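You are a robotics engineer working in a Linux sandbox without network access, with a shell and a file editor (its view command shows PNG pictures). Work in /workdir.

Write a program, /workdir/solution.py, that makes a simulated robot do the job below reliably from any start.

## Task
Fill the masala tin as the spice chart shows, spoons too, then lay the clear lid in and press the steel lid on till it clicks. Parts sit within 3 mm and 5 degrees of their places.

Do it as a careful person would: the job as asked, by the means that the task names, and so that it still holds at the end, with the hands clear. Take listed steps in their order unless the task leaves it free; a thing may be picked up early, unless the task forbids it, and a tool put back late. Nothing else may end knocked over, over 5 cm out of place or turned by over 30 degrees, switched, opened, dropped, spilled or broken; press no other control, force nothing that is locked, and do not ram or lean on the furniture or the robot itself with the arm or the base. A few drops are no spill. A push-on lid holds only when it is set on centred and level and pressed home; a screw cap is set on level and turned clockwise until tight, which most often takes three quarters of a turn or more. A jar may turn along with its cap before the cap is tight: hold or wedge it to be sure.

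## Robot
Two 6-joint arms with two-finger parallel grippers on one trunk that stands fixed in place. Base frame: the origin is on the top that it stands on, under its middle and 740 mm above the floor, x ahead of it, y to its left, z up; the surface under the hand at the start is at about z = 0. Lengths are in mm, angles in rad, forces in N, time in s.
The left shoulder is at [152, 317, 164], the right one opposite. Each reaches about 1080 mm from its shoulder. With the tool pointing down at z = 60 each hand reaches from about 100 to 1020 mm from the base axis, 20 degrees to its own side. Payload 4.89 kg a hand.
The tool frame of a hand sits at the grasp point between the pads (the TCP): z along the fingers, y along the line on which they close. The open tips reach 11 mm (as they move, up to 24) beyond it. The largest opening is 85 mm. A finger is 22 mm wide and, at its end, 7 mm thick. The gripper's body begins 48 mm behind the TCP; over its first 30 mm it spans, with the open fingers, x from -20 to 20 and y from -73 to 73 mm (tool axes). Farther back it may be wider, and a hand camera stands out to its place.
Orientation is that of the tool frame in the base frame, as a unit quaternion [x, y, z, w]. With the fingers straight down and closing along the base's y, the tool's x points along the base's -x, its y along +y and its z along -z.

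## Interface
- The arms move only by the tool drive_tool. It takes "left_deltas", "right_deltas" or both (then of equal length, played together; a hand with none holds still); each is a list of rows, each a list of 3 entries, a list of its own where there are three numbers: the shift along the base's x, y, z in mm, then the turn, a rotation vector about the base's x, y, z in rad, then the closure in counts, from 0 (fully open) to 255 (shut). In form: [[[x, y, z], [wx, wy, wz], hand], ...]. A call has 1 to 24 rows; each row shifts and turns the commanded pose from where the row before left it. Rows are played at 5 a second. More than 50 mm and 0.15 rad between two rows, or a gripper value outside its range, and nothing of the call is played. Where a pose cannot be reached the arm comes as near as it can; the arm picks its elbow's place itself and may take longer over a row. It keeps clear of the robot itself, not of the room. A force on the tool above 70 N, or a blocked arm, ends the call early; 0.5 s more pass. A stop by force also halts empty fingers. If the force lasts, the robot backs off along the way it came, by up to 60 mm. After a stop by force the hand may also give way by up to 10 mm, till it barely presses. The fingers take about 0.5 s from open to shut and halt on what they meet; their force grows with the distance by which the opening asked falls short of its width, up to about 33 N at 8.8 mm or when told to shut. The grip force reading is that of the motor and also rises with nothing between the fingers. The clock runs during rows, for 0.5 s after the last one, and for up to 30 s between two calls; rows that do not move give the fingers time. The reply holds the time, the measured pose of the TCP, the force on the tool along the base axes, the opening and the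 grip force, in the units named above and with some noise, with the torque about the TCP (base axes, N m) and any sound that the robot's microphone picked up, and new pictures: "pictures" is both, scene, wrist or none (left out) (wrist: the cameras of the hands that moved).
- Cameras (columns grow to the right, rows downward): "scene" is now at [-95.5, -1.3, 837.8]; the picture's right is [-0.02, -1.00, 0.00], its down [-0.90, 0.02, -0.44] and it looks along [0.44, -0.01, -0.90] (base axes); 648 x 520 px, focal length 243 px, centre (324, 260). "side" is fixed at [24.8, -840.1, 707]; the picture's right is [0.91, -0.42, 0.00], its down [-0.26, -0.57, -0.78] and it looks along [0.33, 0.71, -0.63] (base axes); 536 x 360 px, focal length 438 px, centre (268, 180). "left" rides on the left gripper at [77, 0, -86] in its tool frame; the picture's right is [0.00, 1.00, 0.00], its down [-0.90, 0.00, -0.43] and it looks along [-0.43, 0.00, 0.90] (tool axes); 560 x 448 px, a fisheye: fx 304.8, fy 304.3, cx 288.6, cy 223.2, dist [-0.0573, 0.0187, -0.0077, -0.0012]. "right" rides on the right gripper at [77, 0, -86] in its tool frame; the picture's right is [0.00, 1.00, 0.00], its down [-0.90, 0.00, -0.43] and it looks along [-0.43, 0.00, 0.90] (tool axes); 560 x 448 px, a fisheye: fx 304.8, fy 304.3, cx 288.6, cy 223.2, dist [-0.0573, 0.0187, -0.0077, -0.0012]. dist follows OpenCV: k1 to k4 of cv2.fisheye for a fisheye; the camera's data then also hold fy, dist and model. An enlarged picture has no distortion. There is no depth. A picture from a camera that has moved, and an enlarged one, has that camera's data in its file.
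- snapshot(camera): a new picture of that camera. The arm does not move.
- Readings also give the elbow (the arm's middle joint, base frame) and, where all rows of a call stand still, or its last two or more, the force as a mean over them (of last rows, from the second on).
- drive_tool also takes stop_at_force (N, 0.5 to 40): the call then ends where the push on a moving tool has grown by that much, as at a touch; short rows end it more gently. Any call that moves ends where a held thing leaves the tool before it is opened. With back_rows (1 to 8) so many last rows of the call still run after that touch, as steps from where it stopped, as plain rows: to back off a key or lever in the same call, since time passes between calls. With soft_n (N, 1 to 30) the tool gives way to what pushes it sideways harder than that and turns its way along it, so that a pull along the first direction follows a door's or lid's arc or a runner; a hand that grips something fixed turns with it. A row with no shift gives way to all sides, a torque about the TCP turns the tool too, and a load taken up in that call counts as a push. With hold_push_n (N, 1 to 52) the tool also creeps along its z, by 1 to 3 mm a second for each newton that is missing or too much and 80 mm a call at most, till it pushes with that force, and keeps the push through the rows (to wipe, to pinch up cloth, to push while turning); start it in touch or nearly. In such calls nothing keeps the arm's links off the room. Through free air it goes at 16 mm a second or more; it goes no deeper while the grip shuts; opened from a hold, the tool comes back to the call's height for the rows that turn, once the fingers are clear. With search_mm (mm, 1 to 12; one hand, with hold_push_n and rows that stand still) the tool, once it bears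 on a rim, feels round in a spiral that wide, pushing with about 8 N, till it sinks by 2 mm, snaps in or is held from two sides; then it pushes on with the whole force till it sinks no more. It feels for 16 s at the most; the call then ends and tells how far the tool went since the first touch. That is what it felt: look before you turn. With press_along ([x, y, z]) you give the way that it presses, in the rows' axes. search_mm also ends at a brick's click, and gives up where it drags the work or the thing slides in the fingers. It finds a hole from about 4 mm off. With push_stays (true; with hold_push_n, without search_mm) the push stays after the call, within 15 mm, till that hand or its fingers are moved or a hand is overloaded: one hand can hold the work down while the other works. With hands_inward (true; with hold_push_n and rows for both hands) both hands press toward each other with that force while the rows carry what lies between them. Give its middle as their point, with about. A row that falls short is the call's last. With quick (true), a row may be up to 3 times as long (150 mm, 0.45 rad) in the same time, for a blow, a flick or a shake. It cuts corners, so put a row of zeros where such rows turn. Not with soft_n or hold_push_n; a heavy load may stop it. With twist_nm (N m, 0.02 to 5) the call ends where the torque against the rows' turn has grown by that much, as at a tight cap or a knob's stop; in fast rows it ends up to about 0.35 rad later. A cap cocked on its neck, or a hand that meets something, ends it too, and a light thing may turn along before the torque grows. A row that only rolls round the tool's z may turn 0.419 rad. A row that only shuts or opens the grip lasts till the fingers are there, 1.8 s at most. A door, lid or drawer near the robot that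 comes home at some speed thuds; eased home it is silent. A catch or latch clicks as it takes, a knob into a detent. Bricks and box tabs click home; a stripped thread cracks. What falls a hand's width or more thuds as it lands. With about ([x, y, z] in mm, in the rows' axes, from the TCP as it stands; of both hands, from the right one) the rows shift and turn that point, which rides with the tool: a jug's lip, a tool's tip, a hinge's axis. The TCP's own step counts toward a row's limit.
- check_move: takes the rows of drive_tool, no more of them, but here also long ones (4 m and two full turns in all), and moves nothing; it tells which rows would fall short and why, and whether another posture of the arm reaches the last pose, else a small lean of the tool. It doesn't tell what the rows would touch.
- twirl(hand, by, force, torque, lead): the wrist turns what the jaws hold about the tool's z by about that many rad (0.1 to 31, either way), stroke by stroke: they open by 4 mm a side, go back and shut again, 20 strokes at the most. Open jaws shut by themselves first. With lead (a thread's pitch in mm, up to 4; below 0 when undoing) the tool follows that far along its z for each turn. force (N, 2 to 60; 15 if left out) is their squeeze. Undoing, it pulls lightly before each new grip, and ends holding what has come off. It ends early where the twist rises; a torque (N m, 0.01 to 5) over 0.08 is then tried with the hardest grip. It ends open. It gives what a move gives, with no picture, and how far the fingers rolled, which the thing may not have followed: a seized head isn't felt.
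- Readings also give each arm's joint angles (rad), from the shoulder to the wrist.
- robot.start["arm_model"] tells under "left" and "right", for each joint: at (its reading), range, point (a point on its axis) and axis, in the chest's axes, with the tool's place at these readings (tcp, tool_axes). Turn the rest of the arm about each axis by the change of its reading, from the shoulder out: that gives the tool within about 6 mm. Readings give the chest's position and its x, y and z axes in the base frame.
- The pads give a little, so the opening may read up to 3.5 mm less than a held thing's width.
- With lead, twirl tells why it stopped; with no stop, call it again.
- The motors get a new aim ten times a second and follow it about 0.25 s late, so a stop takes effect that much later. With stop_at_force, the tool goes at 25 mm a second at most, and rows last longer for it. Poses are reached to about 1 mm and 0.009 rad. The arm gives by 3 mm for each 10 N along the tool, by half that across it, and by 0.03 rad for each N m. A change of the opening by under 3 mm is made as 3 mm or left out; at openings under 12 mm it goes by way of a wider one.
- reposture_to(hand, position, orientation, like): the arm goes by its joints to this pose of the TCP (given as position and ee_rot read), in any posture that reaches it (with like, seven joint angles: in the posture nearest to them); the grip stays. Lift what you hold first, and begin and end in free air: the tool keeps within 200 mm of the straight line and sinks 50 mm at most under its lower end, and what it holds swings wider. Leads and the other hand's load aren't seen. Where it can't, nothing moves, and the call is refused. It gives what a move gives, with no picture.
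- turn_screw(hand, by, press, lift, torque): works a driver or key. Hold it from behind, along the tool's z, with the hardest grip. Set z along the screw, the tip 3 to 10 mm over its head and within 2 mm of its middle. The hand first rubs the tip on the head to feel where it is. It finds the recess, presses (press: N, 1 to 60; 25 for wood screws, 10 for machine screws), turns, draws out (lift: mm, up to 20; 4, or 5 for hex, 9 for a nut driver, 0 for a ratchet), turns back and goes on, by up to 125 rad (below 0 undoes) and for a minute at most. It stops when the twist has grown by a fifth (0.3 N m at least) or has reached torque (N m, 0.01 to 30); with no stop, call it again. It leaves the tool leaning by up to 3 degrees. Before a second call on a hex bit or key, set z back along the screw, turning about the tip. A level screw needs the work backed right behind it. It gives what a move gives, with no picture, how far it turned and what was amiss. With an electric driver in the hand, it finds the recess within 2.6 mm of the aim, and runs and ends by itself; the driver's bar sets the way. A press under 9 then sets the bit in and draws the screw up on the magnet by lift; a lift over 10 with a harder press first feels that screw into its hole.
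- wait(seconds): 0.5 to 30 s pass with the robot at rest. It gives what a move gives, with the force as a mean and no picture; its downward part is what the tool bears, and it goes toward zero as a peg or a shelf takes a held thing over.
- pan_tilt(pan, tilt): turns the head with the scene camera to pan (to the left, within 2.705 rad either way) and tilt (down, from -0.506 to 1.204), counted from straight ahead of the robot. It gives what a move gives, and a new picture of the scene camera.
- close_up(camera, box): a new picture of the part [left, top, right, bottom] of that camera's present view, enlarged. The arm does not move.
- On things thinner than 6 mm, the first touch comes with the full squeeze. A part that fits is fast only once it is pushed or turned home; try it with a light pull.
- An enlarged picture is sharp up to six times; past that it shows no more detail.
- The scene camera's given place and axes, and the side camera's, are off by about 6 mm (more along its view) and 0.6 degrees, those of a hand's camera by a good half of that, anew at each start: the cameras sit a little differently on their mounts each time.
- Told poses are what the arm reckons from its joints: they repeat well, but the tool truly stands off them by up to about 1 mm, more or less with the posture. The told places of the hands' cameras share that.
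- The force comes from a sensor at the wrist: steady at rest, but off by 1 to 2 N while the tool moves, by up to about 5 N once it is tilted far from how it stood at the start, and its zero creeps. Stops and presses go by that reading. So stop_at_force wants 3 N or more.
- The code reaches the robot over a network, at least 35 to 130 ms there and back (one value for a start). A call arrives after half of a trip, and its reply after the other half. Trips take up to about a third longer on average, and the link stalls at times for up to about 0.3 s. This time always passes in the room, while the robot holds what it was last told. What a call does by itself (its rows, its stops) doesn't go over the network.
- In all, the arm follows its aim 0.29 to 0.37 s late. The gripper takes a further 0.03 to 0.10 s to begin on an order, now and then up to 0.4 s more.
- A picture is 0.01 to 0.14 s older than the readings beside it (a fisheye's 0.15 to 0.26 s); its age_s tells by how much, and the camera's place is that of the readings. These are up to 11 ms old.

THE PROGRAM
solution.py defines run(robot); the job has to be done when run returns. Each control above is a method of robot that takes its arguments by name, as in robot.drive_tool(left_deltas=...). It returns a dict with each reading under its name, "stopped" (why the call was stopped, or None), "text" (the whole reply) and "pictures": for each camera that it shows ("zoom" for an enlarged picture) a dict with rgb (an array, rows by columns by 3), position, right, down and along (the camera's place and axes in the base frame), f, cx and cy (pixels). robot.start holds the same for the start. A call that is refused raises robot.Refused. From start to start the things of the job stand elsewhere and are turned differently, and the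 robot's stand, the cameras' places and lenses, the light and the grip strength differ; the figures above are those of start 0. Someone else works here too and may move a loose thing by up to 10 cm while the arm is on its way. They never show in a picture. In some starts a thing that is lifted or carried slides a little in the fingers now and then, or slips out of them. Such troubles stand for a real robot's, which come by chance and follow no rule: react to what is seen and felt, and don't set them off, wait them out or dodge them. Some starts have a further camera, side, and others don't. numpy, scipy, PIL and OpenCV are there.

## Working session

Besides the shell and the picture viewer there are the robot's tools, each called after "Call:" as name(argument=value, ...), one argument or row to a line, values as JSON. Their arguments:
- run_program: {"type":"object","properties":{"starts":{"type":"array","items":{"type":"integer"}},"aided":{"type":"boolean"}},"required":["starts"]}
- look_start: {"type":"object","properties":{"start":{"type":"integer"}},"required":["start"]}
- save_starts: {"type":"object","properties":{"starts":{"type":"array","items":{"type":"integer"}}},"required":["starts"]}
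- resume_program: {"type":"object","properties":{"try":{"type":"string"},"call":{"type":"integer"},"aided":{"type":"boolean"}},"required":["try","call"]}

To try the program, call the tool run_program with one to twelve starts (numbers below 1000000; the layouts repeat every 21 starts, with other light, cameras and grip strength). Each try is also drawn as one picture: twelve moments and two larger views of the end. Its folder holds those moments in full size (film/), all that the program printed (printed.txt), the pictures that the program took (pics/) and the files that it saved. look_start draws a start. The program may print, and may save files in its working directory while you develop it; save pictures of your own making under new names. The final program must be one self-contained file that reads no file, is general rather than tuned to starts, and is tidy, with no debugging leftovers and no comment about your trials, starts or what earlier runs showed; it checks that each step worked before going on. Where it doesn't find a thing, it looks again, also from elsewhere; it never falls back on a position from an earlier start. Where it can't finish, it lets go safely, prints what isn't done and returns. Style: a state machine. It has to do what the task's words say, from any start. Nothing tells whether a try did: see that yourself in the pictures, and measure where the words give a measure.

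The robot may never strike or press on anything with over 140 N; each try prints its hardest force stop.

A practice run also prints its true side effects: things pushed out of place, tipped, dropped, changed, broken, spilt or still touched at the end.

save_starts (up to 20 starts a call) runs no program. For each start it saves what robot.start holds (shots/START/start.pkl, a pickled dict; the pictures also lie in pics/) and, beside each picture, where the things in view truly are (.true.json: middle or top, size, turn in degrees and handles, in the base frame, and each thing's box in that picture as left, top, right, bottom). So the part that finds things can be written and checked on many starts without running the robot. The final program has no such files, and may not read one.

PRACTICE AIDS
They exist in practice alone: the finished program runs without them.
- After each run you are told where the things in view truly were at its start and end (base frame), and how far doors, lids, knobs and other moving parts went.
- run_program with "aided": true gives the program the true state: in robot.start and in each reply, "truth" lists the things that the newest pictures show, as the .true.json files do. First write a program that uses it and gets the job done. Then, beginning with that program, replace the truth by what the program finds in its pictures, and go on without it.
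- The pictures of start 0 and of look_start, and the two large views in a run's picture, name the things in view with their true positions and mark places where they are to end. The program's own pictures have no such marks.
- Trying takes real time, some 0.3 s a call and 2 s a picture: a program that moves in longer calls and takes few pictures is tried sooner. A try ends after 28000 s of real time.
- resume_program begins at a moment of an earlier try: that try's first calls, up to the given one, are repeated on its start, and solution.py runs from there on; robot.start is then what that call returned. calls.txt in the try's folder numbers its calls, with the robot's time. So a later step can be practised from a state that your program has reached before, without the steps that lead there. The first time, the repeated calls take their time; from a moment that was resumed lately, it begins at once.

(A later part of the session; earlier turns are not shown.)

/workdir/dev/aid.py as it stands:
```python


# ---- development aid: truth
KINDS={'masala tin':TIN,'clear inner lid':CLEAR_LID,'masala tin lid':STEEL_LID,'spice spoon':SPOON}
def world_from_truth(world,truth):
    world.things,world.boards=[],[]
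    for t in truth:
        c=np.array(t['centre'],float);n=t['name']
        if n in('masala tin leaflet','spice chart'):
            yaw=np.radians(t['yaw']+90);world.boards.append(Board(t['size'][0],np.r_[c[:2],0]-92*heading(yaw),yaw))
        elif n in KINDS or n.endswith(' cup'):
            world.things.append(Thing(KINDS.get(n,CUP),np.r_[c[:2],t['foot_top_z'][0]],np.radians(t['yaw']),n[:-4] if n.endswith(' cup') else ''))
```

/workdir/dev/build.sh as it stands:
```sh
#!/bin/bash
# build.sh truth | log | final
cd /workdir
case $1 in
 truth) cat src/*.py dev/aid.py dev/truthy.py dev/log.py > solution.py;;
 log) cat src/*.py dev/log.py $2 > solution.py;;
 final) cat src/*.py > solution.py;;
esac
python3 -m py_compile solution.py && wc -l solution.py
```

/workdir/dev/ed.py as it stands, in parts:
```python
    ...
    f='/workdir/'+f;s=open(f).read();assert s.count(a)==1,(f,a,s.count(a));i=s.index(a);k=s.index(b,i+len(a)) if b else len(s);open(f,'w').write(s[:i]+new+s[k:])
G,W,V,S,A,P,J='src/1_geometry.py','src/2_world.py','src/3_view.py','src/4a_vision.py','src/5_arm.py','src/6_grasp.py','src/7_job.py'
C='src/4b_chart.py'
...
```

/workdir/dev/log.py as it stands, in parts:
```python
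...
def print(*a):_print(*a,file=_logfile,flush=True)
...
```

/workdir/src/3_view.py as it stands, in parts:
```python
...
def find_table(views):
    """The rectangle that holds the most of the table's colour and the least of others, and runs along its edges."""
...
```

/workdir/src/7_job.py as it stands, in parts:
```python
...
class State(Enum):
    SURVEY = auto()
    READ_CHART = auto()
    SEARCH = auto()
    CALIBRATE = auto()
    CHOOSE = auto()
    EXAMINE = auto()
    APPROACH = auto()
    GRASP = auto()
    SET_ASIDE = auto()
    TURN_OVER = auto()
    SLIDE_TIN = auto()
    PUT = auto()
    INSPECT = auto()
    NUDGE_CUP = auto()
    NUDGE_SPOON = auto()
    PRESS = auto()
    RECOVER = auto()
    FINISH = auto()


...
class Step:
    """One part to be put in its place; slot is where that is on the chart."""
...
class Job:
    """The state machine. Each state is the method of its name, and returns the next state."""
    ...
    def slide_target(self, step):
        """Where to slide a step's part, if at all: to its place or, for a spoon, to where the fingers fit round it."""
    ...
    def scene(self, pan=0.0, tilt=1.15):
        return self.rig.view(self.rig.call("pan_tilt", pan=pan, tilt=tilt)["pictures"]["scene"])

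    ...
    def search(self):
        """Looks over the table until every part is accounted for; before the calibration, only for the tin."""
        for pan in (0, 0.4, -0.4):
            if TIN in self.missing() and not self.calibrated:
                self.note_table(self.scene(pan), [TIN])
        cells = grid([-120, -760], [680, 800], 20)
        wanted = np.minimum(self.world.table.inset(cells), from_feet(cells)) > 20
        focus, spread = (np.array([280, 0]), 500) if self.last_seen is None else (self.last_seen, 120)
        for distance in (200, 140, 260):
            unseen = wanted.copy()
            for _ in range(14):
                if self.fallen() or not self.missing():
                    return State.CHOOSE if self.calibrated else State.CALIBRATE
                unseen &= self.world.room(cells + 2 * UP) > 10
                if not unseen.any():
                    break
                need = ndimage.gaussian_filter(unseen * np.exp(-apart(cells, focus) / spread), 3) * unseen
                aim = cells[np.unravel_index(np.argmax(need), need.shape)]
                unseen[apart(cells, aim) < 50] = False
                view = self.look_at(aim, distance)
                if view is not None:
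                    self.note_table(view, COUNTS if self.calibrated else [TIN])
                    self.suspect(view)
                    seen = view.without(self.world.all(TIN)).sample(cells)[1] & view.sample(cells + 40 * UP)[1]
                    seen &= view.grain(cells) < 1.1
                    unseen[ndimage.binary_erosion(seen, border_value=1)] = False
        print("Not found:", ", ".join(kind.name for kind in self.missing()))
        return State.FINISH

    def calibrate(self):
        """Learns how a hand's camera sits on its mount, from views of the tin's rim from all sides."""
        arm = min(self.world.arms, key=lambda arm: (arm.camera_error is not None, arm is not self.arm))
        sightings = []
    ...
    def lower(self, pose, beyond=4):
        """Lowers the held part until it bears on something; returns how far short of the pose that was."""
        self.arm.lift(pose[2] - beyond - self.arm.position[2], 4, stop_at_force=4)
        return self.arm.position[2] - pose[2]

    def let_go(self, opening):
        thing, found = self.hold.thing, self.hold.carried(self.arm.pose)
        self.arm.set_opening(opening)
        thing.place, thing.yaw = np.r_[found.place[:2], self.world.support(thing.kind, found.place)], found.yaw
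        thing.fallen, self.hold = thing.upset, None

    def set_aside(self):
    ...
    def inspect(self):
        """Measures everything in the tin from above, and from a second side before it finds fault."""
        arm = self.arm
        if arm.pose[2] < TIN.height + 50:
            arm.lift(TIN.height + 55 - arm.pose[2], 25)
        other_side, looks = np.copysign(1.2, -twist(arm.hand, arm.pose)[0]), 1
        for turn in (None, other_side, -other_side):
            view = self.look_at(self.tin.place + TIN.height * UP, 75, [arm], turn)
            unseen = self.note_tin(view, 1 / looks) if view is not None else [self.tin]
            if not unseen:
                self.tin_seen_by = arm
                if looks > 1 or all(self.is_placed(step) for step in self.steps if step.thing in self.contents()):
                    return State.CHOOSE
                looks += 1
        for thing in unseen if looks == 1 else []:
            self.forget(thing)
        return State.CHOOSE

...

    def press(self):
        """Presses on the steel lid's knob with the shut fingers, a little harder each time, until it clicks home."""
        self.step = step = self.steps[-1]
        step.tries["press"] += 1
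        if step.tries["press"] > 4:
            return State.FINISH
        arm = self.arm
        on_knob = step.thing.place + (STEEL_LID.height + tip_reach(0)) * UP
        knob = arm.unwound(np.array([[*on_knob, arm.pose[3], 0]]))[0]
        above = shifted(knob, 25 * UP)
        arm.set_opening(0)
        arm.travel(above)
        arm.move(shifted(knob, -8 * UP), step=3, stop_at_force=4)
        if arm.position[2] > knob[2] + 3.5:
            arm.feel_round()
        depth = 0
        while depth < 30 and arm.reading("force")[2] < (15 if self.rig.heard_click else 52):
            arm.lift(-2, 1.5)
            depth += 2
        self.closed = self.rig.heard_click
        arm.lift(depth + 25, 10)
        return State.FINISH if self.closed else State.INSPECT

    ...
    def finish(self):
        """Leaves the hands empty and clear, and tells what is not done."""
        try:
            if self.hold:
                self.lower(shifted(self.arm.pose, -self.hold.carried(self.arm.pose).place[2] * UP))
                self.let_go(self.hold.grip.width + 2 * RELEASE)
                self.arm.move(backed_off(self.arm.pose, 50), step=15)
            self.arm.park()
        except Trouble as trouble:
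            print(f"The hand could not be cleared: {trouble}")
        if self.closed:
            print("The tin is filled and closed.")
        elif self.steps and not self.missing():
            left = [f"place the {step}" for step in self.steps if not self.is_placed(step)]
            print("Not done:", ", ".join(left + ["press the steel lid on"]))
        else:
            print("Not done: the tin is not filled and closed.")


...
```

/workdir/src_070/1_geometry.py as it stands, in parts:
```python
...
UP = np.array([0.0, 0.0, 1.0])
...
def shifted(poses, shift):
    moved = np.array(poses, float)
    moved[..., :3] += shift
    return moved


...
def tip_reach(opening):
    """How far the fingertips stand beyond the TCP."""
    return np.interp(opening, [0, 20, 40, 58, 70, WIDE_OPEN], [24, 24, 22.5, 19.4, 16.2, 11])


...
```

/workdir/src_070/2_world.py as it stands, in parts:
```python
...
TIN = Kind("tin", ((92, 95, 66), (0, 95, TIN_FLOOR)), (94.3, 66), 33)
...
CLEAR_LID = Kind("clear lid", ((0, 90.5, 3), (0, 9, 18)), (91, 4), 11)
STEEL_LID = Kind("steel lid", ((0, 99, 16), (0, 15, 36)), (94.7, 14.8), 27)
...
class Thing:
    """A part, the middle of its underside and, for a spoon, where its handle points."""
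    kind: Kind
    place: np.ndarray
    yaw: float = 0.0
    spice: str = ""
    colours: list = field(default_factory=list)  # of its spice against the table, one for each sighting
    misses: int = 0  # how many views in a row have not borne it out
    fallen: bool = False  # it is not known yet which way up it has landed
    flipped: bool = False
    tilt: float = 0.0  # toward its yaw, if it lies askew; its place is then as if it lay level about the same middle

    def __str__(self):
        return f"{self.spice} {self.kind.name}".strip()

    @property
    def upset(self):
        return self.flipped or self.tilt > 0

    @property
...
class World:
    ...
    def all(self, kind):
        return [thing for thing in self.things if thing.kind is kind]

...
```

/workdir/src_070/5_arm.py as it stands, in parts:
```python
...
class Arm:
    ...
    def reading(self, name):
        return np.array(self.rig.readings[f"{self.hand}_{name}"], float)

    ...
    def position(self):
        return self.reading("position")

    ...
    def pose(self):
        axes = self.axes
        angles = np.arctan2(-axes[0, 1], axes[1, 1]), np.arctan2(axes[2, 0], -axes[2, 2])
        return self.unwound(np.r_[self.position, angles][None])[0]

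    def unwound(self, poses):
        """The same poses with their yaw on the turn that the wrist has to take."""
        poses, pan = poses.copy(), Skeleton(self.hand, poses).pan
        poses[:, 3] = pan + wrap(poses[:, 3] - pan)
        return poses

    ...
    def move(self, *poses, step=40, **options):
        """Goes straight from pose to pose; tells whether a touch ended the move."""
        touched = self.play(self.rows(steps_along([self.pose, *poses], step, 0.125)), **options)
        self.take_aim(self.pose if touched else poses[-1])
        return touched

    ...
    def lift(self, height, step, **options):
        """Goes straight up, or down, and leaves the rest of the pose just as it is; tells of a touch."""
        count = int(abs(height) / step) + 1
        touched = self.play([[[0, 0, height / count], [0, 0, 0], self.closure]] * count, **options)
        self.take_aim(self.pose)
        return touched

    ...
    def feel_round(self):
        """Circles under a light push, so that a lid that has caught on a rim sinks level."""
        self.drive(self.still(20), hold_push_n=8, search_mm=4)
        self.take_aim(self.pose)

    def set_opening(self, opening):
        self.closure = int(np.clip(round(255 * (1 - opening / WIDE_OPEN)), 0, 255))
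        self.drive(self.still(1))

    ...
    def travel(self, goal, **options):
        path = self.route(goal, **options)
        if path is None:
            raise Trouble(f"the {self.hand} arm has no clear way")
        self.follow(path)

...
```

View /tmp/m162.png

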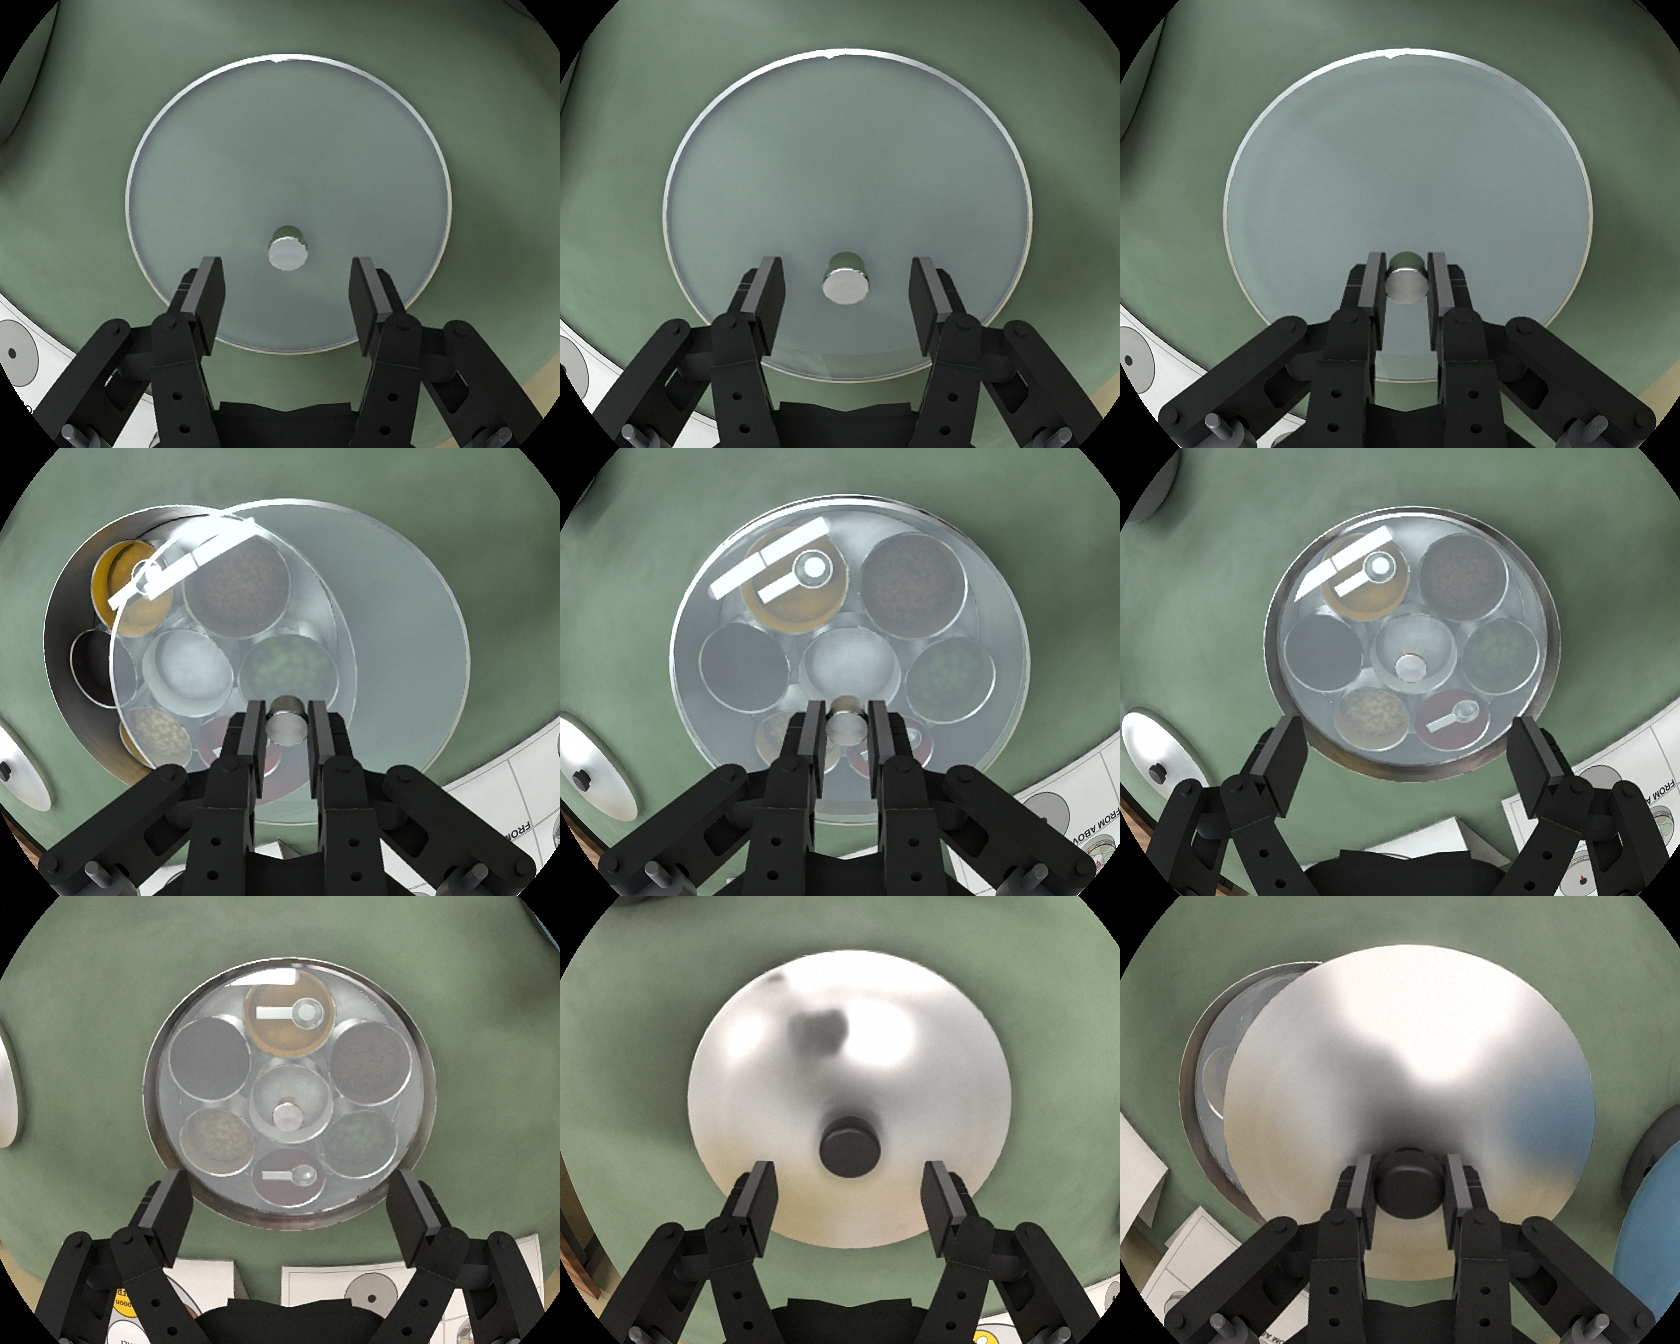

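```bash
cd /workdir && cp solution.py dev/final_076.py && cp -r src src_076 && cat > solution.py <<'EOF'
def show(tag, r, robot):
    print('==', tag, r.get('stopped'), r['left_position'], r['left_force'], r['left_wrist_torque'], r['left_grip_width'])
    s = robot.snapshot(camera='left')
    for t in s.get('truth', []):
        if 'clear' in str(t) or 'masala' in str(t).lower() or "'tin" in str(t):
            print('   ', t)

def run(robot):
    print(robot.start['text'][:900])
    show('start', robot.start, robot)
EOF
```

```text
(no output)
```

Call:
resume_program(
  try="076_start162",
  call=424,
  aided=true,
)

```text
start 162: the program ran to its end; ended at 626 s after 1 calls; force stops 0; side effects: masala inner is still touched; picture: runs/077_start162/film.png
truly, at the start (base frame, mm): masala tin middle [297.0, 133.0, 33.0], turned -92.0 degrees; salt cup middle [275.0, -23.0, 20.0], turned -76.0 degrees; turmeric cup middle [108.0, -35.0, 20.0], turned 40.0 degrees; mustard cup middle [178.0, 329.0, 20.0], turned -165.0 degrees; coriander cup middle [100.0, 215.0, 20.0], turned -78.0 degrees; chilli cup middle [438.0, 477.0, 20.0], turned 176.0 degrees; cardamom cup middle [457.0, 166.0, 20.0], turned -135.0 degrees; cumin cup middle [462.0, 6.0, 20.0], turned -64.0 degrees; spice spoon middle [273.0, 302.0, 5.0], turned 101.0 degrees; spice spoon middle [434.0, 330.0, 5.0], turned 159.0 degrees; clear inner lid middle [217.0, 477.0, 9.0], turned -3.0 degrees; masala tin lid middle [274.0, -267.0, 18.0], turned 109.0 degrees; spice chart middle [630.0, -72.0, 133.0], turned -84.0 degrees; masala tin leaflet middle [628.0, 333.0, 133.0], turned -92.0 degrees
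truly, at the end (base frame, mm): masala tin middle [301.0, 136.0, 33.0], turned -92.0 degrees; salt cup middle [302.0, 136.0, 24.0], turned -68.0 degrees; turmeric cup middle [241.0, 136.0, 24.0], turned 135.0 degrees; mustard cup middle [270.0, 84.0, 24.0], turned -135.0 degrees; coriander cup middle [331.0, 83.0, 24.0], turned -67.0 degrees; chilli cup middle [362.0, 135.0, 24.0], turned 160.0 degrees; cardamom cup middle [333.0, 187.0, 24.0], turned 131.0 degrees; cumin cup middle [273.0, 189.0, 24.0], turned -107.0 degrees; spice spoon middle [362.0, 136.0, 33.0], turned -90.0 degrees; spice spoon middle [241.0, 136.0, 33.0], turned -91.0 degrees; clear inner lid middle [300.0, 135.0, 56.0], turned -57.0 degrees; masala tin lid middle [274.0, -267.0, 18.0], turned 109.0 degrees; masala tin leaflet middle [628.0, 333.0, 133.0], turned -92.0 degrees; spice chart middle [630.0, -72.0, 133.0], turned -84.0 degrees
time_s: 625.8
left_position: [299.6, 135.3, 80.9]
left_ee_rot: [0.244, 0.97, 0.002, 0.0]
left_force: [1.8, 2.0, -4.0]
left_wrist_torque: [-0.1, 0.06, 0.03]
left_grip_width: 18.6
left_gripper_force: 24.3
left_joint angles: [0.506, -0.099, 0.0, 2.409, 2.307, 1.574, 0.012]
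left_elbow: [20.1, 434.0, 587.0]
right_position: [379.1, -450.6, 404.4]
right_ee_rot: [0.05, 0.999, 0.002, 0.003]
right_force: [-0.9, 1.4, -0.9]
right_wrist_torque: [-0.2, -0.11, 0.0]
right_grip_width: 85.1
right_gripper_force: 0.0
right_joint angles: [-0.531, -0.461, 0.0, 1.77, 1.312, 1.566, -0.431]
right_elbow: [-99.0, -318.0, 545.1]
left joints allow a turn about the tool's z of: [2.967, -2.967]
chest position: [0.1, -0.1, 164.0]
chest axes: [[1.0, 0.0, 0.0], [0.0, 1.0, 0.0], [0.0, 0.0, 1.0]]
head pan, tilt: [-0.002, 1.15]
stopped in row 4 (left hand): the force on the tool changed by as much as was asked; the commande
== start stopped in row 4 (left hand): the force on the tool changed by as much as was asked; the commanded pose now lies on the row's line, as far along as the tool got [299.6, 135.3, 80.9] [1.8, 2.0, -4.0] [-0.1, 0.06, 0.03] 18.6
    {'name': 'masala tin', 'centre': [301.0, 136.0, 33.0], 'size': [190.0, 190.0, 66.0], 'yaw': -92.0, 'tilt': 0, 'foot_top_z': [0.0, 66.0]}
    {'name': 'clear inner lid', 'centre': [300.0, 135.0, 56.0], 'size': [181.0, 181.0, 18.0], 'yaw': -57.0, 'tilt': 1, 'foot_top_z': [45.0, 68.0]}
    {'name': 'masala tin lid', 'centre': [274.0, -267.0, 18.0], 'size': [198.0, 198.0, 36.0], 'yaw': 109.0, 'tilt': 0, 'foot_top_z': [0.0, 36.0]}
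    {'name': 'masala tin leaflet', 'centre': [628.0, 333.0, 133.0], 'size': [420.0, 193.0, 265.0], 'yaw': -92.0, 'tilt': 0, 'foot_top_z': [0.0, 265.0]}
```

```bash
cd /workdir && grep -n "def tip_reach" -A8 src/*.py; grep -n "RELEASE\b" src/*.py | head -3; sed -n 1,60p src/6_grasp.py; cat > solution.py <<'EOF'
def show(tag, r, robot):
    print('==', tag, bool(r.get('stopped')), r['left_position'], r['left_force'], r['left_wrist_torque'], r['left_grip_width'])
    s = robot.snapshot(camera='left')
    for t in s.get('truth', []):
        if t['name'] in ('clear inner lid', 'masala tin'):
            print('   ', t['name'][:5], t['centre'], t['tilt'], t['foot_top_z'], end='')
    print()

def run(robot):
    def go(dz, n, c, **k):
        return robot.drive_tool(left_deltas=[[[0, 0, dz / n], [0, 0, 0], c]] * n + [[[0, 0, 0], [0, 0, 0], c]], **k)
    c = round(255 * (1 - 24 / 85))
    show('open', robot.drive_tool(left_deltas=[[[0, 0, 0], [0, 0, 0], c]]), robot)
    show('lift', go(20, 3, c), robot)
    show('lift', go(10, 1, c), robot)
    show('shut', go(0, 1, 255), robot)
    show('touch', go(-35, 12, 255, stop_at_force=4), robot)
    for i in range(5):
        show('press', go(-1.5, 1, 255), robot)
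    show('lift', go(20, 3, 255), robot)
EOF
```

```text
src/1_geometry.py:115:def tip_reach(opening):
src/1_geometry.py-116-    """How far the fingertips stand beyond the TCP."""
src/1_geometry.py-117-    return np.interp(opening, [0, 20, 40, 58, 70, WIDE_OPEN], [24, 24, 22.5, 19.4, 16.2, 11])
src/1_geometry.py-118-
src/1_geometry.py-119-
src/1_geometry.py-120-def finger_points(opening):
src/1_geometry.py-121-    """Points on the fingers' surfaces, in the tool frame."""
src/1_geometry.py-122-    return np.array([[x * half_width, side * (opening / 2 + out), tip_reach(opening) - height]
src/1_geometry.py-123-                     for x, side, (height, out, half_width) in product((-1, 0, 1), (-1, 1), FINGER_OUTLINE)])
src/6_grasp.py:5:RELEASE = 4.0  # how much wider than a part the fingers open to leave it in the tin
src/6_grasp.py:162:    openings = grip.opening, grip.width + 12, grip.width + 6, grip.width + RELEASE
src/6_grasp.py:182:    return rate(world, arm, stations, grip.width + RELEASE, thing, least_room, 4)


# ---------------------------------------------------------------------------------- choosing grips

RELEASE = 4.0  # how much wider than a part the fingers open to leave it in the tin
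SOMERSAULT = np.radians(114)
LEANS = np.radians([0, 15, -15, 27, -27, 38, -38, 48, 57])


@dataclass(frozen=True)
class Grip:
    """A way to take a part.

    The pads close from opening to width, reaching depth under the height top but staying over floor. Their
    middle is off the part's by aside (along the tool's y) and by along (toward the part's yaw). turn is the
    hand's yaw against the part's, where that matters. They are told to close to shut; from a light grip they
    open without springing wide. leeway bounds how far from width they may come to rest.
    """
    width: float
    opening: float
    top: float
    depth: float
    floor: float = 0.0
    aside: float = 0.0
    along: float = 0.0
    turn: float = None
    shut: float = 0.0
    leeway: tuple = (-3.5, 2.5)

    def poses(self, arm, thing, pitch=0.0, yaws=None):
        if yaws is None:
            yaws = around(120) if self.turn is None else thing.yaw + self.turn + around(2)
        lean, reach = abs(np.sin(pitch)), tip_reach(self.width)
        corner = max(self.floor + 2, self.top - self.depth - 14 * lean)
        offset = [(reach - FINGER_HALF_WIDTH) * np.sin(pitch), self.aside,
                  corner + FINGER_HALF_WIDTH * lean + reach * np.cos(pitch)]
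        places = thing.place + self.along * heading(thing.yaw) + turned(offset, yaws)
        return arm.unwound(np.column_stack([places, yaws, np.full_like(yaws, pitch)]))

    def hover(self, poses, gap=12):
        """Back along the tool from these poses, to where the fingertips are over the part."""
        pitch = poses[..., 4]
        return backed_off(poses, (self.depth + 14 * np.abs(np.sin(pitch)) + gap) / np.cos(pitch))

    def holds(self, arm):
        return self.leeway[0] < arm.opening - self.width < self.leeway[1] and arm.reading("gripper_force") > 2.5


BY_SIDES = Grip(58, WIDE_OPEN, 40, 15)
BY_WALL = Grip(5.5, 26, 40, 13, floor=SPICE_TOP, aside=27)
BY_HANDLE = Grip(8, 30, 10, 5.5, along=9.5, turn=0, shut=5.5)
BY_FOOT = Grip(8, 30, 10, 8, along=16, turn=0)
BY_BOWL = Grip(20, 66, 10, 8, along=-BOWL_OFFSET, leeway=(-5, 25))
BY_TIPS = Grip(42, 58, 10, 8, turn=np.pi / 2)
BY_ENDS = Grip(40, 66, 49, 18, turn=np.pi / 2)
GRIPS_TO_PLACE = {
    CUP: (BY_SIDES, BY_WALL),
    SPOON: (BY_HANDLE,),
    CLEAR_LID: (Grip(19, 54, 18, 12, floor=3),),
    STEEL_LID: (Grip(29, 64, 36, 17, floor=16),)}
```

Call:
resume_program(
  try="076_start162",
  call=424,
  aided=true,
)

```text
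start 162: the program ran to its end; ended at 642 s after 22 calls; force stops 0; side effects: none; picture: runs/078_start162/film.png
truly, at the start (base frame, mm): masala tin middle [297.0, 133.0, 33.0], turned -92.0 degrees; salt cup middle [275.0, -23.0, 20.0], turned -76.0 degrees; turmeric cup middle [108.0, -35.0, 20.0], turned 40.0 degrees; mustard cup middle [178.0, 329.0, 20.0], turned -165.0 degrees; coriander cup middle [100.0, 215.0, 20.0], turned -78.0 degrees; chilli cup middle [438.0, 477.0, 20.0], turned 176.0 degrees; cardamom cup middle [457.0, 166.0, 20.0], turned -135.0 degrees; cumin cup middle [462.0, 6.0, 20.0], turned -64.0 degrees; spice spoon middle [273.0, 302.0, 5.0], turned 101.0 degrees; spice spoon middle [434.0, 330.0, 5.0], turned 159.0 degrees; clear inner lid middle [217.0, 477.0, 9.0], turned -3.0 degrees; masala tin lid middle [274.0, -267.0, 18.0], turned 109.0 degrees; spice chart middle [630.0, -72.0, 133.0], turned -84.0 degrees; masala tin leaflet middle [628.0, 333.0, 133.0], turned -92.0 degrees
truly, at the end (base frame, mm): masala tin middle [302.0, 135.0, 33.0], turned -92.0 degrees; salt cup middle [302.0, 136.0, 24.0], turned -68.0 degrees; turmeric cup middle [241.0, 135.0, 24.0], turned 135.0 degrees; mustard cup middle [270.0, 83.0, 24.0], turned -135.0 degrees; coriander cup middle [331.0, 83.0, 24.0], turned -67.0 degrees; chilli cup middle [362.0, 134.0, 24.0], turned 160.0 degrees; cardamom cup middle [334.0, 187.0, 24.0], turned 131.0 degrees; cumin cup middle [273.0, 189.0, 24.0], turned -108.0 degrees; spice spoon middle [362.0, 135.0, 33.0], turned -90.0 degrees; spice spoon middle [241.0, 136.0, 33.0], turned -91.0 degrees; clear inner lid middle [301.0, 135.0, 53.0], turned -57.0 degrees; masala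 tin lid middle [274.0, -267.0, 18.0], turned 109.0 degrees; masala tin leaflet middle [628.0, 333.0, 133.0], turned -92.0 degrees; spice chart middle [630.0, -72.0, 133.0], turned -84.0 degrees
== open False [299.7, 135.2, 81.9] [0.7, 0.6, -0.4] [-0.08, 0.13, 0.01] 23.6
    masal [301.0, 136.0, 33.0] 0 [0.0, 66.0]    clear [300.0, 135.0, 57.0] 1 [45.0, 68.0]
== lift False [299.3, 135.5, 102.4] [1.1, 0.4, 0.0] [-0.06, 0.18, -0.02] 23.6
    masal [301.0, 136.0, 33.0] 0 [0.0, 66.0]    clear [300.0, 135.0, 57.0] 1 [45.0, 68.0]
== lift False [299.4, 135.3, 112.3] [1.7, 0.9, -0.3] [-0.13, 0.26, 0.0] 23.6
    masal [301.0, 136.0, 33.0] 0 [0.0, 66.0]    clear [300.0, 135.0, 57.0] 1 [45.0, 68.0]
== shut False [299.4, 135.3, 112.2] [1.9, 1.0, -0.1] [-0.13, 0.28, 0.0] 0.0
    masal [301.0, 136.0, 33.0] 0 [0.0, 66.0]    clear [300.0, 135.0, 57.0] 1 [45.0, 68.0]
== touch True [299.6, 135.3, 85.8] [0.9, 0.5, 0.9] [-0.06, 0.07, 0.01] 0.0
    masal [301.0, 136.0, 33.0] 0 [0.0, 66.0]    clear [300.0, 135.0, 53.0] 0 [44.0, 62.0]
== press False [299.1, 135.3, 85.8] [-0.1, 1.4, 5.6] [-0.07, 0.1, 0.01] 0.0
    masal [301.0, 136.0, 33.0] 0 [0.0, 66.0]    clear [300.0, 135.0, 53.0] 0 [44.0, 62.0]
== press False [299.2, 135.3, 85.8] [-0.9, 1.8, 8.8] [-0.03, 0.14, 0.0] 0.0
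    masal [301.0, 136.0, 33.0] 0 [0.0, 66.0]    clear [300.0, 135.0, 53.0] 0 [44.0, 62.0]
== press False [299.2, 135.2, 85.8] [-1.6, 2.2, 11.5] [-0.04, 0.15, -0.01] 0.0
    masal [301.0, 136.0, 33.0] 0 [0.0, 66.0]    clear [301.0, 135.0, 53.0] 0 [44.0, 62.0]
== press False [299.2, 135.2, 85.7] [-2.8, 3.0, 17.3] [-0.01, 0.2, 0.02] 0.0
    masal [302.0, 136.0, 33.0] 0 [0.0, 66.0]    clear [301.0, 135.0, 53.0] 0 [44.0, 62.0]
== press False [299.3, 135.1, 85.7] [-3.6, 3.2, 19.9] [0.03, 0.2, 0.0] 0.0
    masal [302.0, 135.0, 33.0] 0 [0.0, 66.0]    clear [301.0, 135.0, 53.0] 0 [44.0, 62.0]
== lift False [299.0, 135.3, 98.3] [0.9, 0.8, 0.0] [-0.1, 0.13, 0.02] 0.0
    masal [302.0, 135.0, 33.0] 0 [0.0, 66.0]    clear [301.0, 135.0, 53.0] 0 [44.0, 62.0]
```

```bash
cd /workdir && python3 - <<'EOF'
import re
p='src/7_job.py'; s=open(p).read()
def rep(a,b):
    global s
    assert s.count(a)==1,(a,s.count(a))
    s=s.replace(a,b)
rep("    PRESS = auto()\n","    SETTLE = auto()\n    PRESS = auto()\n")
rep("""            return State.FINISH
        if self.slide_target(step):
""","""            return State.FINISH
        if step.kind is STEEL_LID and not (step.thing.upset or self.steps[-2].thing.settled):
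            return State.SETTLE
        if self.slide_target(step):
""")
rep("        thing.fallen, self.hold = thing.upset, None\n","        thing.fallen, thing.settled, self.hold = thing.upset, False, None\n")
rep('''    def press(self):
''','''    def touch_knob(self, lid):
        """Sets the shut fingertips lightly on a lid's knob; returns the hand's height for a lid that is home."""
        arm = self.arm
        on_knob = lid.place + (lid.kind.height + tip_reach(0)) * UP
        knob = arm.unwound(np.array([[*on_knob, arm.pose[3], 0]]))[0]
        arm.set_opening(0)
        arm.travel(shifted(knob, 25 * UP))
        arm.move(shifted(knob, -8 * UP), step=3, stop_at_force=4)
        return knob[2]

    def settle(self):
        """Feels that the clear lid lies on the cups, and eases it down if it has caught on the tin's wall."""
        self.step = step = self.steps[-2]
        step.tries["settle"] += 1
        if step.tries["settle"] > 4:
            return State.FINISH
        arm, home, depth = self.arm, self.touch_knob(step.thing), 0
        while depth < 12 and arm.position[2] > home + 1 and arm.reading("force")[2] < 8 + 3 * step.tries["settle"]:
            arm.lift(-1.5, 2)
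            depth += 1.5
        step.thing.settled = arm.position[2] < home + 1 + 0.5 * step.tries["settle"]
        arm.lift(depth + 25, 10)
        return State.INSPECT

    def press(self):
''')
rep('''        arm = self.arm
        on_knob = step.thing.place + (STEEL_LID.height + tip_reach(0)) * UP
        knob = arm.unwound(np.array([[*on_knob, arm.pose[3], 0]]))[0]
        above = shifted(knob, 25 * UP)
        arm.set_opening(0)
        arm.travel(above)
        arm.move(shifted(knob, -8 * UP), step=3, stop_at_force=4)
        if arm.position[2] > knob[2] + 3.5:
            arm.feel_round()
        depth = 0
''','''        arm, home, depth = self.arm, self.touch_knob(step.thing), 0
        if arm.position[2] > home + 3.5:
            arm.feel_round()
''')
rep('''            print("Not done:", ", ".join(left + ["press the steel lid on"]))
''','''            if not any(thing.settled for thing in self.world.all(CLEAR_LID)):
                left.append("lay the clear lid flat")
            print("Not done:", ", ".join(left + ["press the steel lid on"]))
''')
open(p,'w').write(s)
p='src/2_world.py'; s=open(p).read()
rep("    flipped: bool = False\n","    settled: bool = False  # it has been felt to lie all the way down\n    flipped: bool = False\n")
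open(p,'w').write(s)
EOF
grep -n "Thing(" src/*.py | head -30; cat dev/log.py; dev/build.sh final; awk 'length>120' solution.py
```

```text
src/4a_vision.py:172:        places, scores, yaws = match(shown, Thing(kind, middle), reach, np.clip(kind.radius / 15, 1.4, 3))
src/4a_vision.py:175:            thing = Thing(kind, places[peaks][index], yaws[peaks][index], fallen=fallen)
src/4c_tipped.py:120:    thing = Thing(kind, lie.middles - kind.middle, bearing(lie.axes[:, 2]), tilt=lie.tilts)
src/7_job.py:108:        return Thing(step.kind, place, yaw, step.spice)
src/7_job.py:199:            self.world.things += [Thing(kinds[0], place, fallen=True) for place in places[:1]]


# ---- development logging
import pickle,time
np.set_printoptions(suppress=True,precision=1,linewidth=200)
_logfile=open('log.txt','w');_print=print
def print(*a):_print(*a,file=_logfile,flush=True)
LOG=dict(views=[],dumps=[],job=None,state='',n=0,truth={})
_call=Rig.call
def _logged_call(self,control,**a):
    r=_call(self,control,**a);LOG['n']+=1
    if isinstance(r,dict):
        F=max(length(np.array(r.get(h+'_force',[0,0,0]),float)) for h in SIDES)
        if F>25 or r.get('stopped') and 'as much as was asked' not in r['stopped']:print('   STOP call',LOG['n'],LOG['state'],'F %.0f'%F,r.get('stopped'),{k:x for k,x in a.items() if 'deltas' not in k})
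        if r.get('truth') and r.get('pictures'):LOG['now']=r['truth']
        if control=='drive_tool' and ('hold_push_n' in a or any(w in r['text'] for w in('click','thud','sound','heard'))):print('   TEXT',[l for l in r['text'].split('\n') if not l.startswith(('left_','right_','chest','head','time'))][:6])
    return r
Rig.call=_logged_call
_view=Rig.view
def _logged_view(self,picture,arm=None):
    v=_view(self,picture,arm);v.truth=LOG.get('now',[]);j=LOG['job']
    v.index=len(LOG['views'])
    LOG['views'].append(dict(pic={k:(cv2.imencode('.png',x)[1] if k=='rgb' else x) for k,x in picture.items()},truth=v.truth,hand=arm and arm.hand,state=LOG['state'],call=LOG['n'],
        readings={k:x for k,x in self.readings.items() if k.endswith(('position','ee_rot','grip_width'))},err=arm and arm.camera_error,
        step=str(j.step),held=j.hold and (str(j.hold.thing),j.hold.carried(j.arm.pose).place,j.hold.carried(j.arm.pose).yaw),
        things=[(t.kind.name,t.spice,t.place.copy(),t.yaw) for t in self.world.things],table=self.world.table and (self.world.table.yaw,self.world.table.low,self.world.table.high)))
    return v
Rig.view=_logged_view
def _dump(j):
    w=j.world
    return pickle.dumps(dict(call=LOG['n'],step=str(j.step),table=(w.table.yaw,w.table.low,w.table.high),boards=[(b.width,b.foot,b.yaw) for b in w.boards],things=[(t.kind.name,t.place,t.yaw,t.spice,t.colours,t.misses,t.fallen,t.flipped,t.tilt) for t in w.things],
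      steps=[(s.kind.name,s.spice,s.slot,w.things.index(s.thing) if s.thing else None,dict(s.tries)) for s in j.steps],pattern=j.pattern_yaw,arm=j.arm.hand,arms=[(a.closure,a.camera_error,a.rest,a.at_rest) for a in w.arms]))
def _restore(j,d):
    K={k.name:k for k in COUNTS};w=j.world;w.table=Table(*d['table']);w.boards=[Board(*b) for b in d['boards']];w.things=[Thing(K[t[0]],*t[1:]) for t in d['things']]
    j.steps=[Step(K[k],s,n,None if i is None else w.things[i],Counter(t)) for k,s,n,i,t in d['steps']];j.pattern_yaw=d['pattern']
    for a,x in zip(w.arms,d['arms']):
        a.closure,a.camera_error,a.rest,a.at_rest=x
        if a.hand==d['arm']:j.arm=a
    j.strayed=set(j.missing());j.last_seen=j.arm.position*[1,1,0] if d["step"]!="None" else None
    if d["step"]=="None":j.strayed=set()
    Job.survey=lambda self:State.CHOOSE;LOG['n']=d['call']
def _wrap_state(name):
    f=getattr(Job,name)
    def g(self):
        if name=='choose':LOG['dumps'].append(_dump(self))
        LOG['state']=name;t0=time.process_time();n0=LOG['n']
        try:return f(self)
        finally:
            if name!='choose':
                x=''
                if name=='approach' and self.pick:x=f'{self.pick.arm.hand} {self.pick.pose*[1,1,1,57.3,57.3]} w{self.pick.grip.width} a{self.pick.grip.along:.0f} o{self.pick.opening} direct {self.pick.direct} s{self.pick.score:.0f}'
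                if name=='inspect' and self.world.all(TIN):x=' '.join(f'{s.spice[:4]}{s.kind.name[:2]}:{apart(s.thing.place,self.target(s).place):.1f}'+('/%.1fdeg'%np.degrees(wrap(s.thing.yaw-self.target(s).yaw)) if s.kind is SPOON else '') for s in self.steps if s.thing and s.thing.place[2]>0)
                if name in('search','calibrate'):x=' '.join(f'{t.kind.name[:3]}{t.place[:2].round()}' for t in self.world.things)
                if name=='inspect' and str(self.step)=='clear lid' and 'now' in LOG:x+=' TRUE '+_judge(LOG['now'])
                if name=='examine':t=self.world.things[-1];x=f'{t} {t.place} yaw {np.degrees(t.yaw):.0f} tilt {np.degrees(t.tilt):.0f} {t.flipped}  mir {len(self.world.mirages)} true '+str([(o['centre'],o['tilt']) for o in LOG.get('now',[]) if apart(np.array(o['centre']),t.place)<25])
                if name=='grasp':x='w %.1f'%self.arm.opening
                print(f"[{n0}] t{self.rig.readings['time_s']:.0f} cpu{time.process_time()-t0:.1f} {name} {self.step} {x}")
    setattr(Job,name,g)
for _s in State:_wrap_state(_s.name.lower())
_lower=Job.lower
def _l(self,pose,**k):
    e=self.arm.position[:2]-pose[:2];r=_lower(self,pose,**k);print('   lower short %.1f'%r,'above',e,'xy err',self.arm.position[:2]-pose[:2],'F',self.arm.reading('force'));return r
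Job.lower=_l
_ch=Job.check_hold
def _c(self,view):
    o=self.hold.offset;r=_ch(self,view)
    if not r or length(self.hold.offset-o)>1.5:print('   hold',r,self.hold.offset-o,'w',self.arm.opening)
    return r
Job.check_hold=_c
_holds=Grip.holds
def _h(self,arm):
    r=_holds(self,arm)
    if not r:print('   no hold',arm.opening,arm.reading('gripper_force'))
    return r
Grip.holds=_h
_fc=fit_camera
def fit_camera(s):
    r=_fc(s);print('   camera',len(s),r[0]*[1,1,1,1e3,1e3,1e3],'spread %.2f'%r[1]);return r
_bl=best_lie
def best_lie(views,world,kind,centre,random):
    r=_bl(views,world,kind,centre,random);print('   askew',kind.name,centre,'views',[v.index for v in views],'score %.2f'%r[1],r[0] and r[0].middles);return r
_fg=Job.forget
def _f(self,t):print('   forget',t,t.place);_fg(self,t)
Job.forget=_f
_lc=locate
def locate(view,world,thing,carried=()):
    r=_lc(view,world,thing,carried)
    if r is None or apart(r.place,thing.place)>3:print('   locate',thing,thing.place,'->',r and r.place,'view',getattr(view,'index',None))
    return r
_mh=measure_held
def measure_held(view,thing):
    r=_mh(view,thing)
    if r is None:print('   held unseen, view',view.index)
    return r
_tr=Arm.trim
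def _t(self,pose):
    a=self.position[:2]-pose[:2];_tr(self,pose)
    if np.abs(a).max()>.65:print('   trim',a,'->',self.position[:2]-pose[:2])
Arm.trim=_t
def _judge(T):
    g=lambda n:[t for t in T if t['name']==n];z=lambda t:complex(*t['centre'][:2])
    try:
        c=z(g('masala tin')[0]);names='chilli coriander mustard turmeric cumin cardamom'.split()
        P=np.array([z(g(n+' cup')[0])-c for n in names]);Q=60.5*np.exp(-1j*around(6));a=np.angle((P*Q.conj()).sum());Q=Q*np.exp(1j*a)
        sp=[(round(float(np.abs(z(t)-c-Q[[0,3]]).min()),1),round(float(np.degrees(wrap(np.radians(t['yaw']+90)-a)))),t['centre'][2]) for t in g('spice spoon')]
        return 'salt %.1f ring %s yaw %.1f spoons %s lids %s tilts %s'%(abs(z(g('salt cup')[0])-c),np.abs(P-Q),np.degrees(a),sp,[(round(abs(z(t)-c),1),t['centre'][2]) for t in g('clear inner lid')+g('masala tin lid')],[(t['name'],t['tilt']) for t in T if t['tilt']>1])
    except IndexError:return 'incomplete truth'
def run(robot):
    job=LOG['job']=Job(robot)
    if 'RESUME' in globals():_restore(job,pickle.loads(RESUME))
    try:
        job.run()
        if robot.start.get('truth'):_print('JUDGE',_judge(robot.pan_tilt(pan=0,tilt=1.15)['truth']))
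    finally:
        pickle.dump(LOG['dumps'],open('dumps.pkl','wb'));[pickle.dump(LOG['views'][k:k+70],open('views%s.pkl'%('_%02d'%(k//70) if k else ''),'wb')) for k in range(0,len(LOG['views']),70)];_print('closed',job.closed,'troubles',[str(t)[:70] for t in job.troubles][:5],'tries',' '.join(f"{s}:{''.join(k[:2]+str(n) for k,n in s.tries.items())}" for s in job.steps if sum(s.tries.values())>3+2*(s.kind in LIDS) or s.tries['nudge']))
2336 solution.py
```

```bash
cd /workdir && python3 - <<'EOF'
p='src/2_world.py'; s=open(p).read()
line="    settled: bool = False  # it has been felt to lie all the way down\n"
s=s.replace(line,"")
a="as if it lay level about the same middle\n"
assert s.count(a)==1
s=s.replace(a,a+line)
open(p,'w').write(s)
EOF
cat > /tmp/t_settle.py <<'EOF'

def run(robot):
    job=Job(robot);w=job.world;arm=job.arm=[a for a in w.arms if a.hand=='left'][0]
    arm.set_opening(23);arm.lift(20,8);arm.lift(50,25)
    w.table=find_table([job.scene()])
    def truth():return {t['name']:t for t in robot.snapshot(camera='left')['truth']}
    T=truth();print(T['clear inner lid'])
    c=np.r_[T['masala tin']['centre'][:2],0]
    lid=Thing(CLEAR_LID,c+44*UP);w.things=[Thing(TIN,c),lid]
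    job.steps=[Step(CLEAR_LID,thing=lid),Step(STEEL_LID)]
    tk=job.touch_knob
    def t(l):
        h=tk(l);print('home',h,'at',arm.position,arm.reading('force'));return h
    job.touch_knob=t
    print(job.settle(),lid.settled,arm.position);print(truth()['clear inner lid'])
    print(job.inspect(),lid)
EOF
cat src/*.py /tmp/t_settle.py > solution.py
```

```text
(no output)
```

Call:
resume_program(
  try="076_start162",
  call=424,
  aided=true,
)

```text
start 162: the program ran to its end; ended at 646 s after 19 calls; force stops 0; side effects: none; picture: runs/079_start162/film.png
truly, at the start (base frame, mm): masala tin middle [297.0, 133.0, 33.0], turned -92.0 degrees; salt cup middle [275.0, -23.0, 20.0], turned -76.0 degrees; turmeric cup middle [108.0, -35.0, 20.0], turned 40.0 degrees; mustard cup middle [178.0, 329.0, 20.0], turned -165.0 degrees; coriander cup middle [100.0, 215.0, 20.0], turned -78.0 degrees; chilli cup middle [438.0, 477.0, 20.0], turned 176.0 degrees; cardamom cup middle [457.0, 166.0, 20.0], turned -135.0 degrees; cumin cup middle [462.0, 6.0, 20.0], turned -64.0 degrees; spice spoon middle [273.0, 302.0, 5.0], turned 101.0 degrees; spice spoon middle [434.0, 330.0, 5.0], turned 159.0 degrees; clear inner lid middle [217.0, 477.0, 9.0], turned -3.0 degrees; masala tin lid middle [274.0, -267.0, 18.0], turned 109.0 degrees; spice chart middle [630.0, -72.0, 133.0], turned -84.0 degrees; masala tin leaflet middle [628.0, 333.0, 133.0], turned -92.0 degrees
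truly, at the end (base frame, mm): masala tin middle [301.0, 136.0, 33.0], turned -92.0 degrees; salt cup middle [302.0, 136.0, 24.0], turned -68.0 degrees; turmeric cup middle [241.0, 136.0, 24.0], turned 135.0 degrees; mustard cup middle [270.0, 84.0, 24.0], turned -135.0 degrees; coriander cup middle [331.0, 83.0, 24.0], turned -67.0 degrees; chilli cup middle [362.0, 135.0, 24.0], turned 160.0 degrees; cardamom cup middle [333.0, 187.0, 24.0], turned 131.0 degrees; cumin cup middle [273.0, 189.0, 24.0], turned -107.0 degrees; spice spoon middle [362.0, 136.0, 33.0], turned -90.0 degrees; spice spoon middle [241.0, 136.0, 33.0], turned -91.0 degrees; clear inner lid middle [300.0, 135.0, 53.0], turned -57.0 degrees; masala tin lid middle [274.0, -267.0, 18.0], turned 109.0 degrees; masala tin leaflet middle [628.0, 333.0, 133.0], turned -92.0 degrees; spice chart middle [630.0, -72.0, 133.0], turned -84.0 degrees
{'name': 'clear inner lid', 'centre': [300.0, 135.0, 57.0], 'size': [181.0, 181.0, 18.0], 'yaw': -57.0, 'tilt': 1, 'foot_top_z': [45.0, 68.0]}
home 86.0 at [301.5 136.2  85.6] [1.  0.5 1.1]
State.INSPECT True [301.2 136.3 110.7]
{'name': 'clear inner lid', 'centre': [300.0, 135.0, 53.0], 'size': [181.0, 181.0, 18.0], 'yaw': -57.0, 'tilt': 0, 'foot_top_z': [44.0, 62.0]}
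State.CHOOSE clear lid
```

```bash
cd /workdir && dev/build.sh final && cp solution.py dev/final_080.py && awk 'length>120' solution.py
```

```text
2336 solution.py
```

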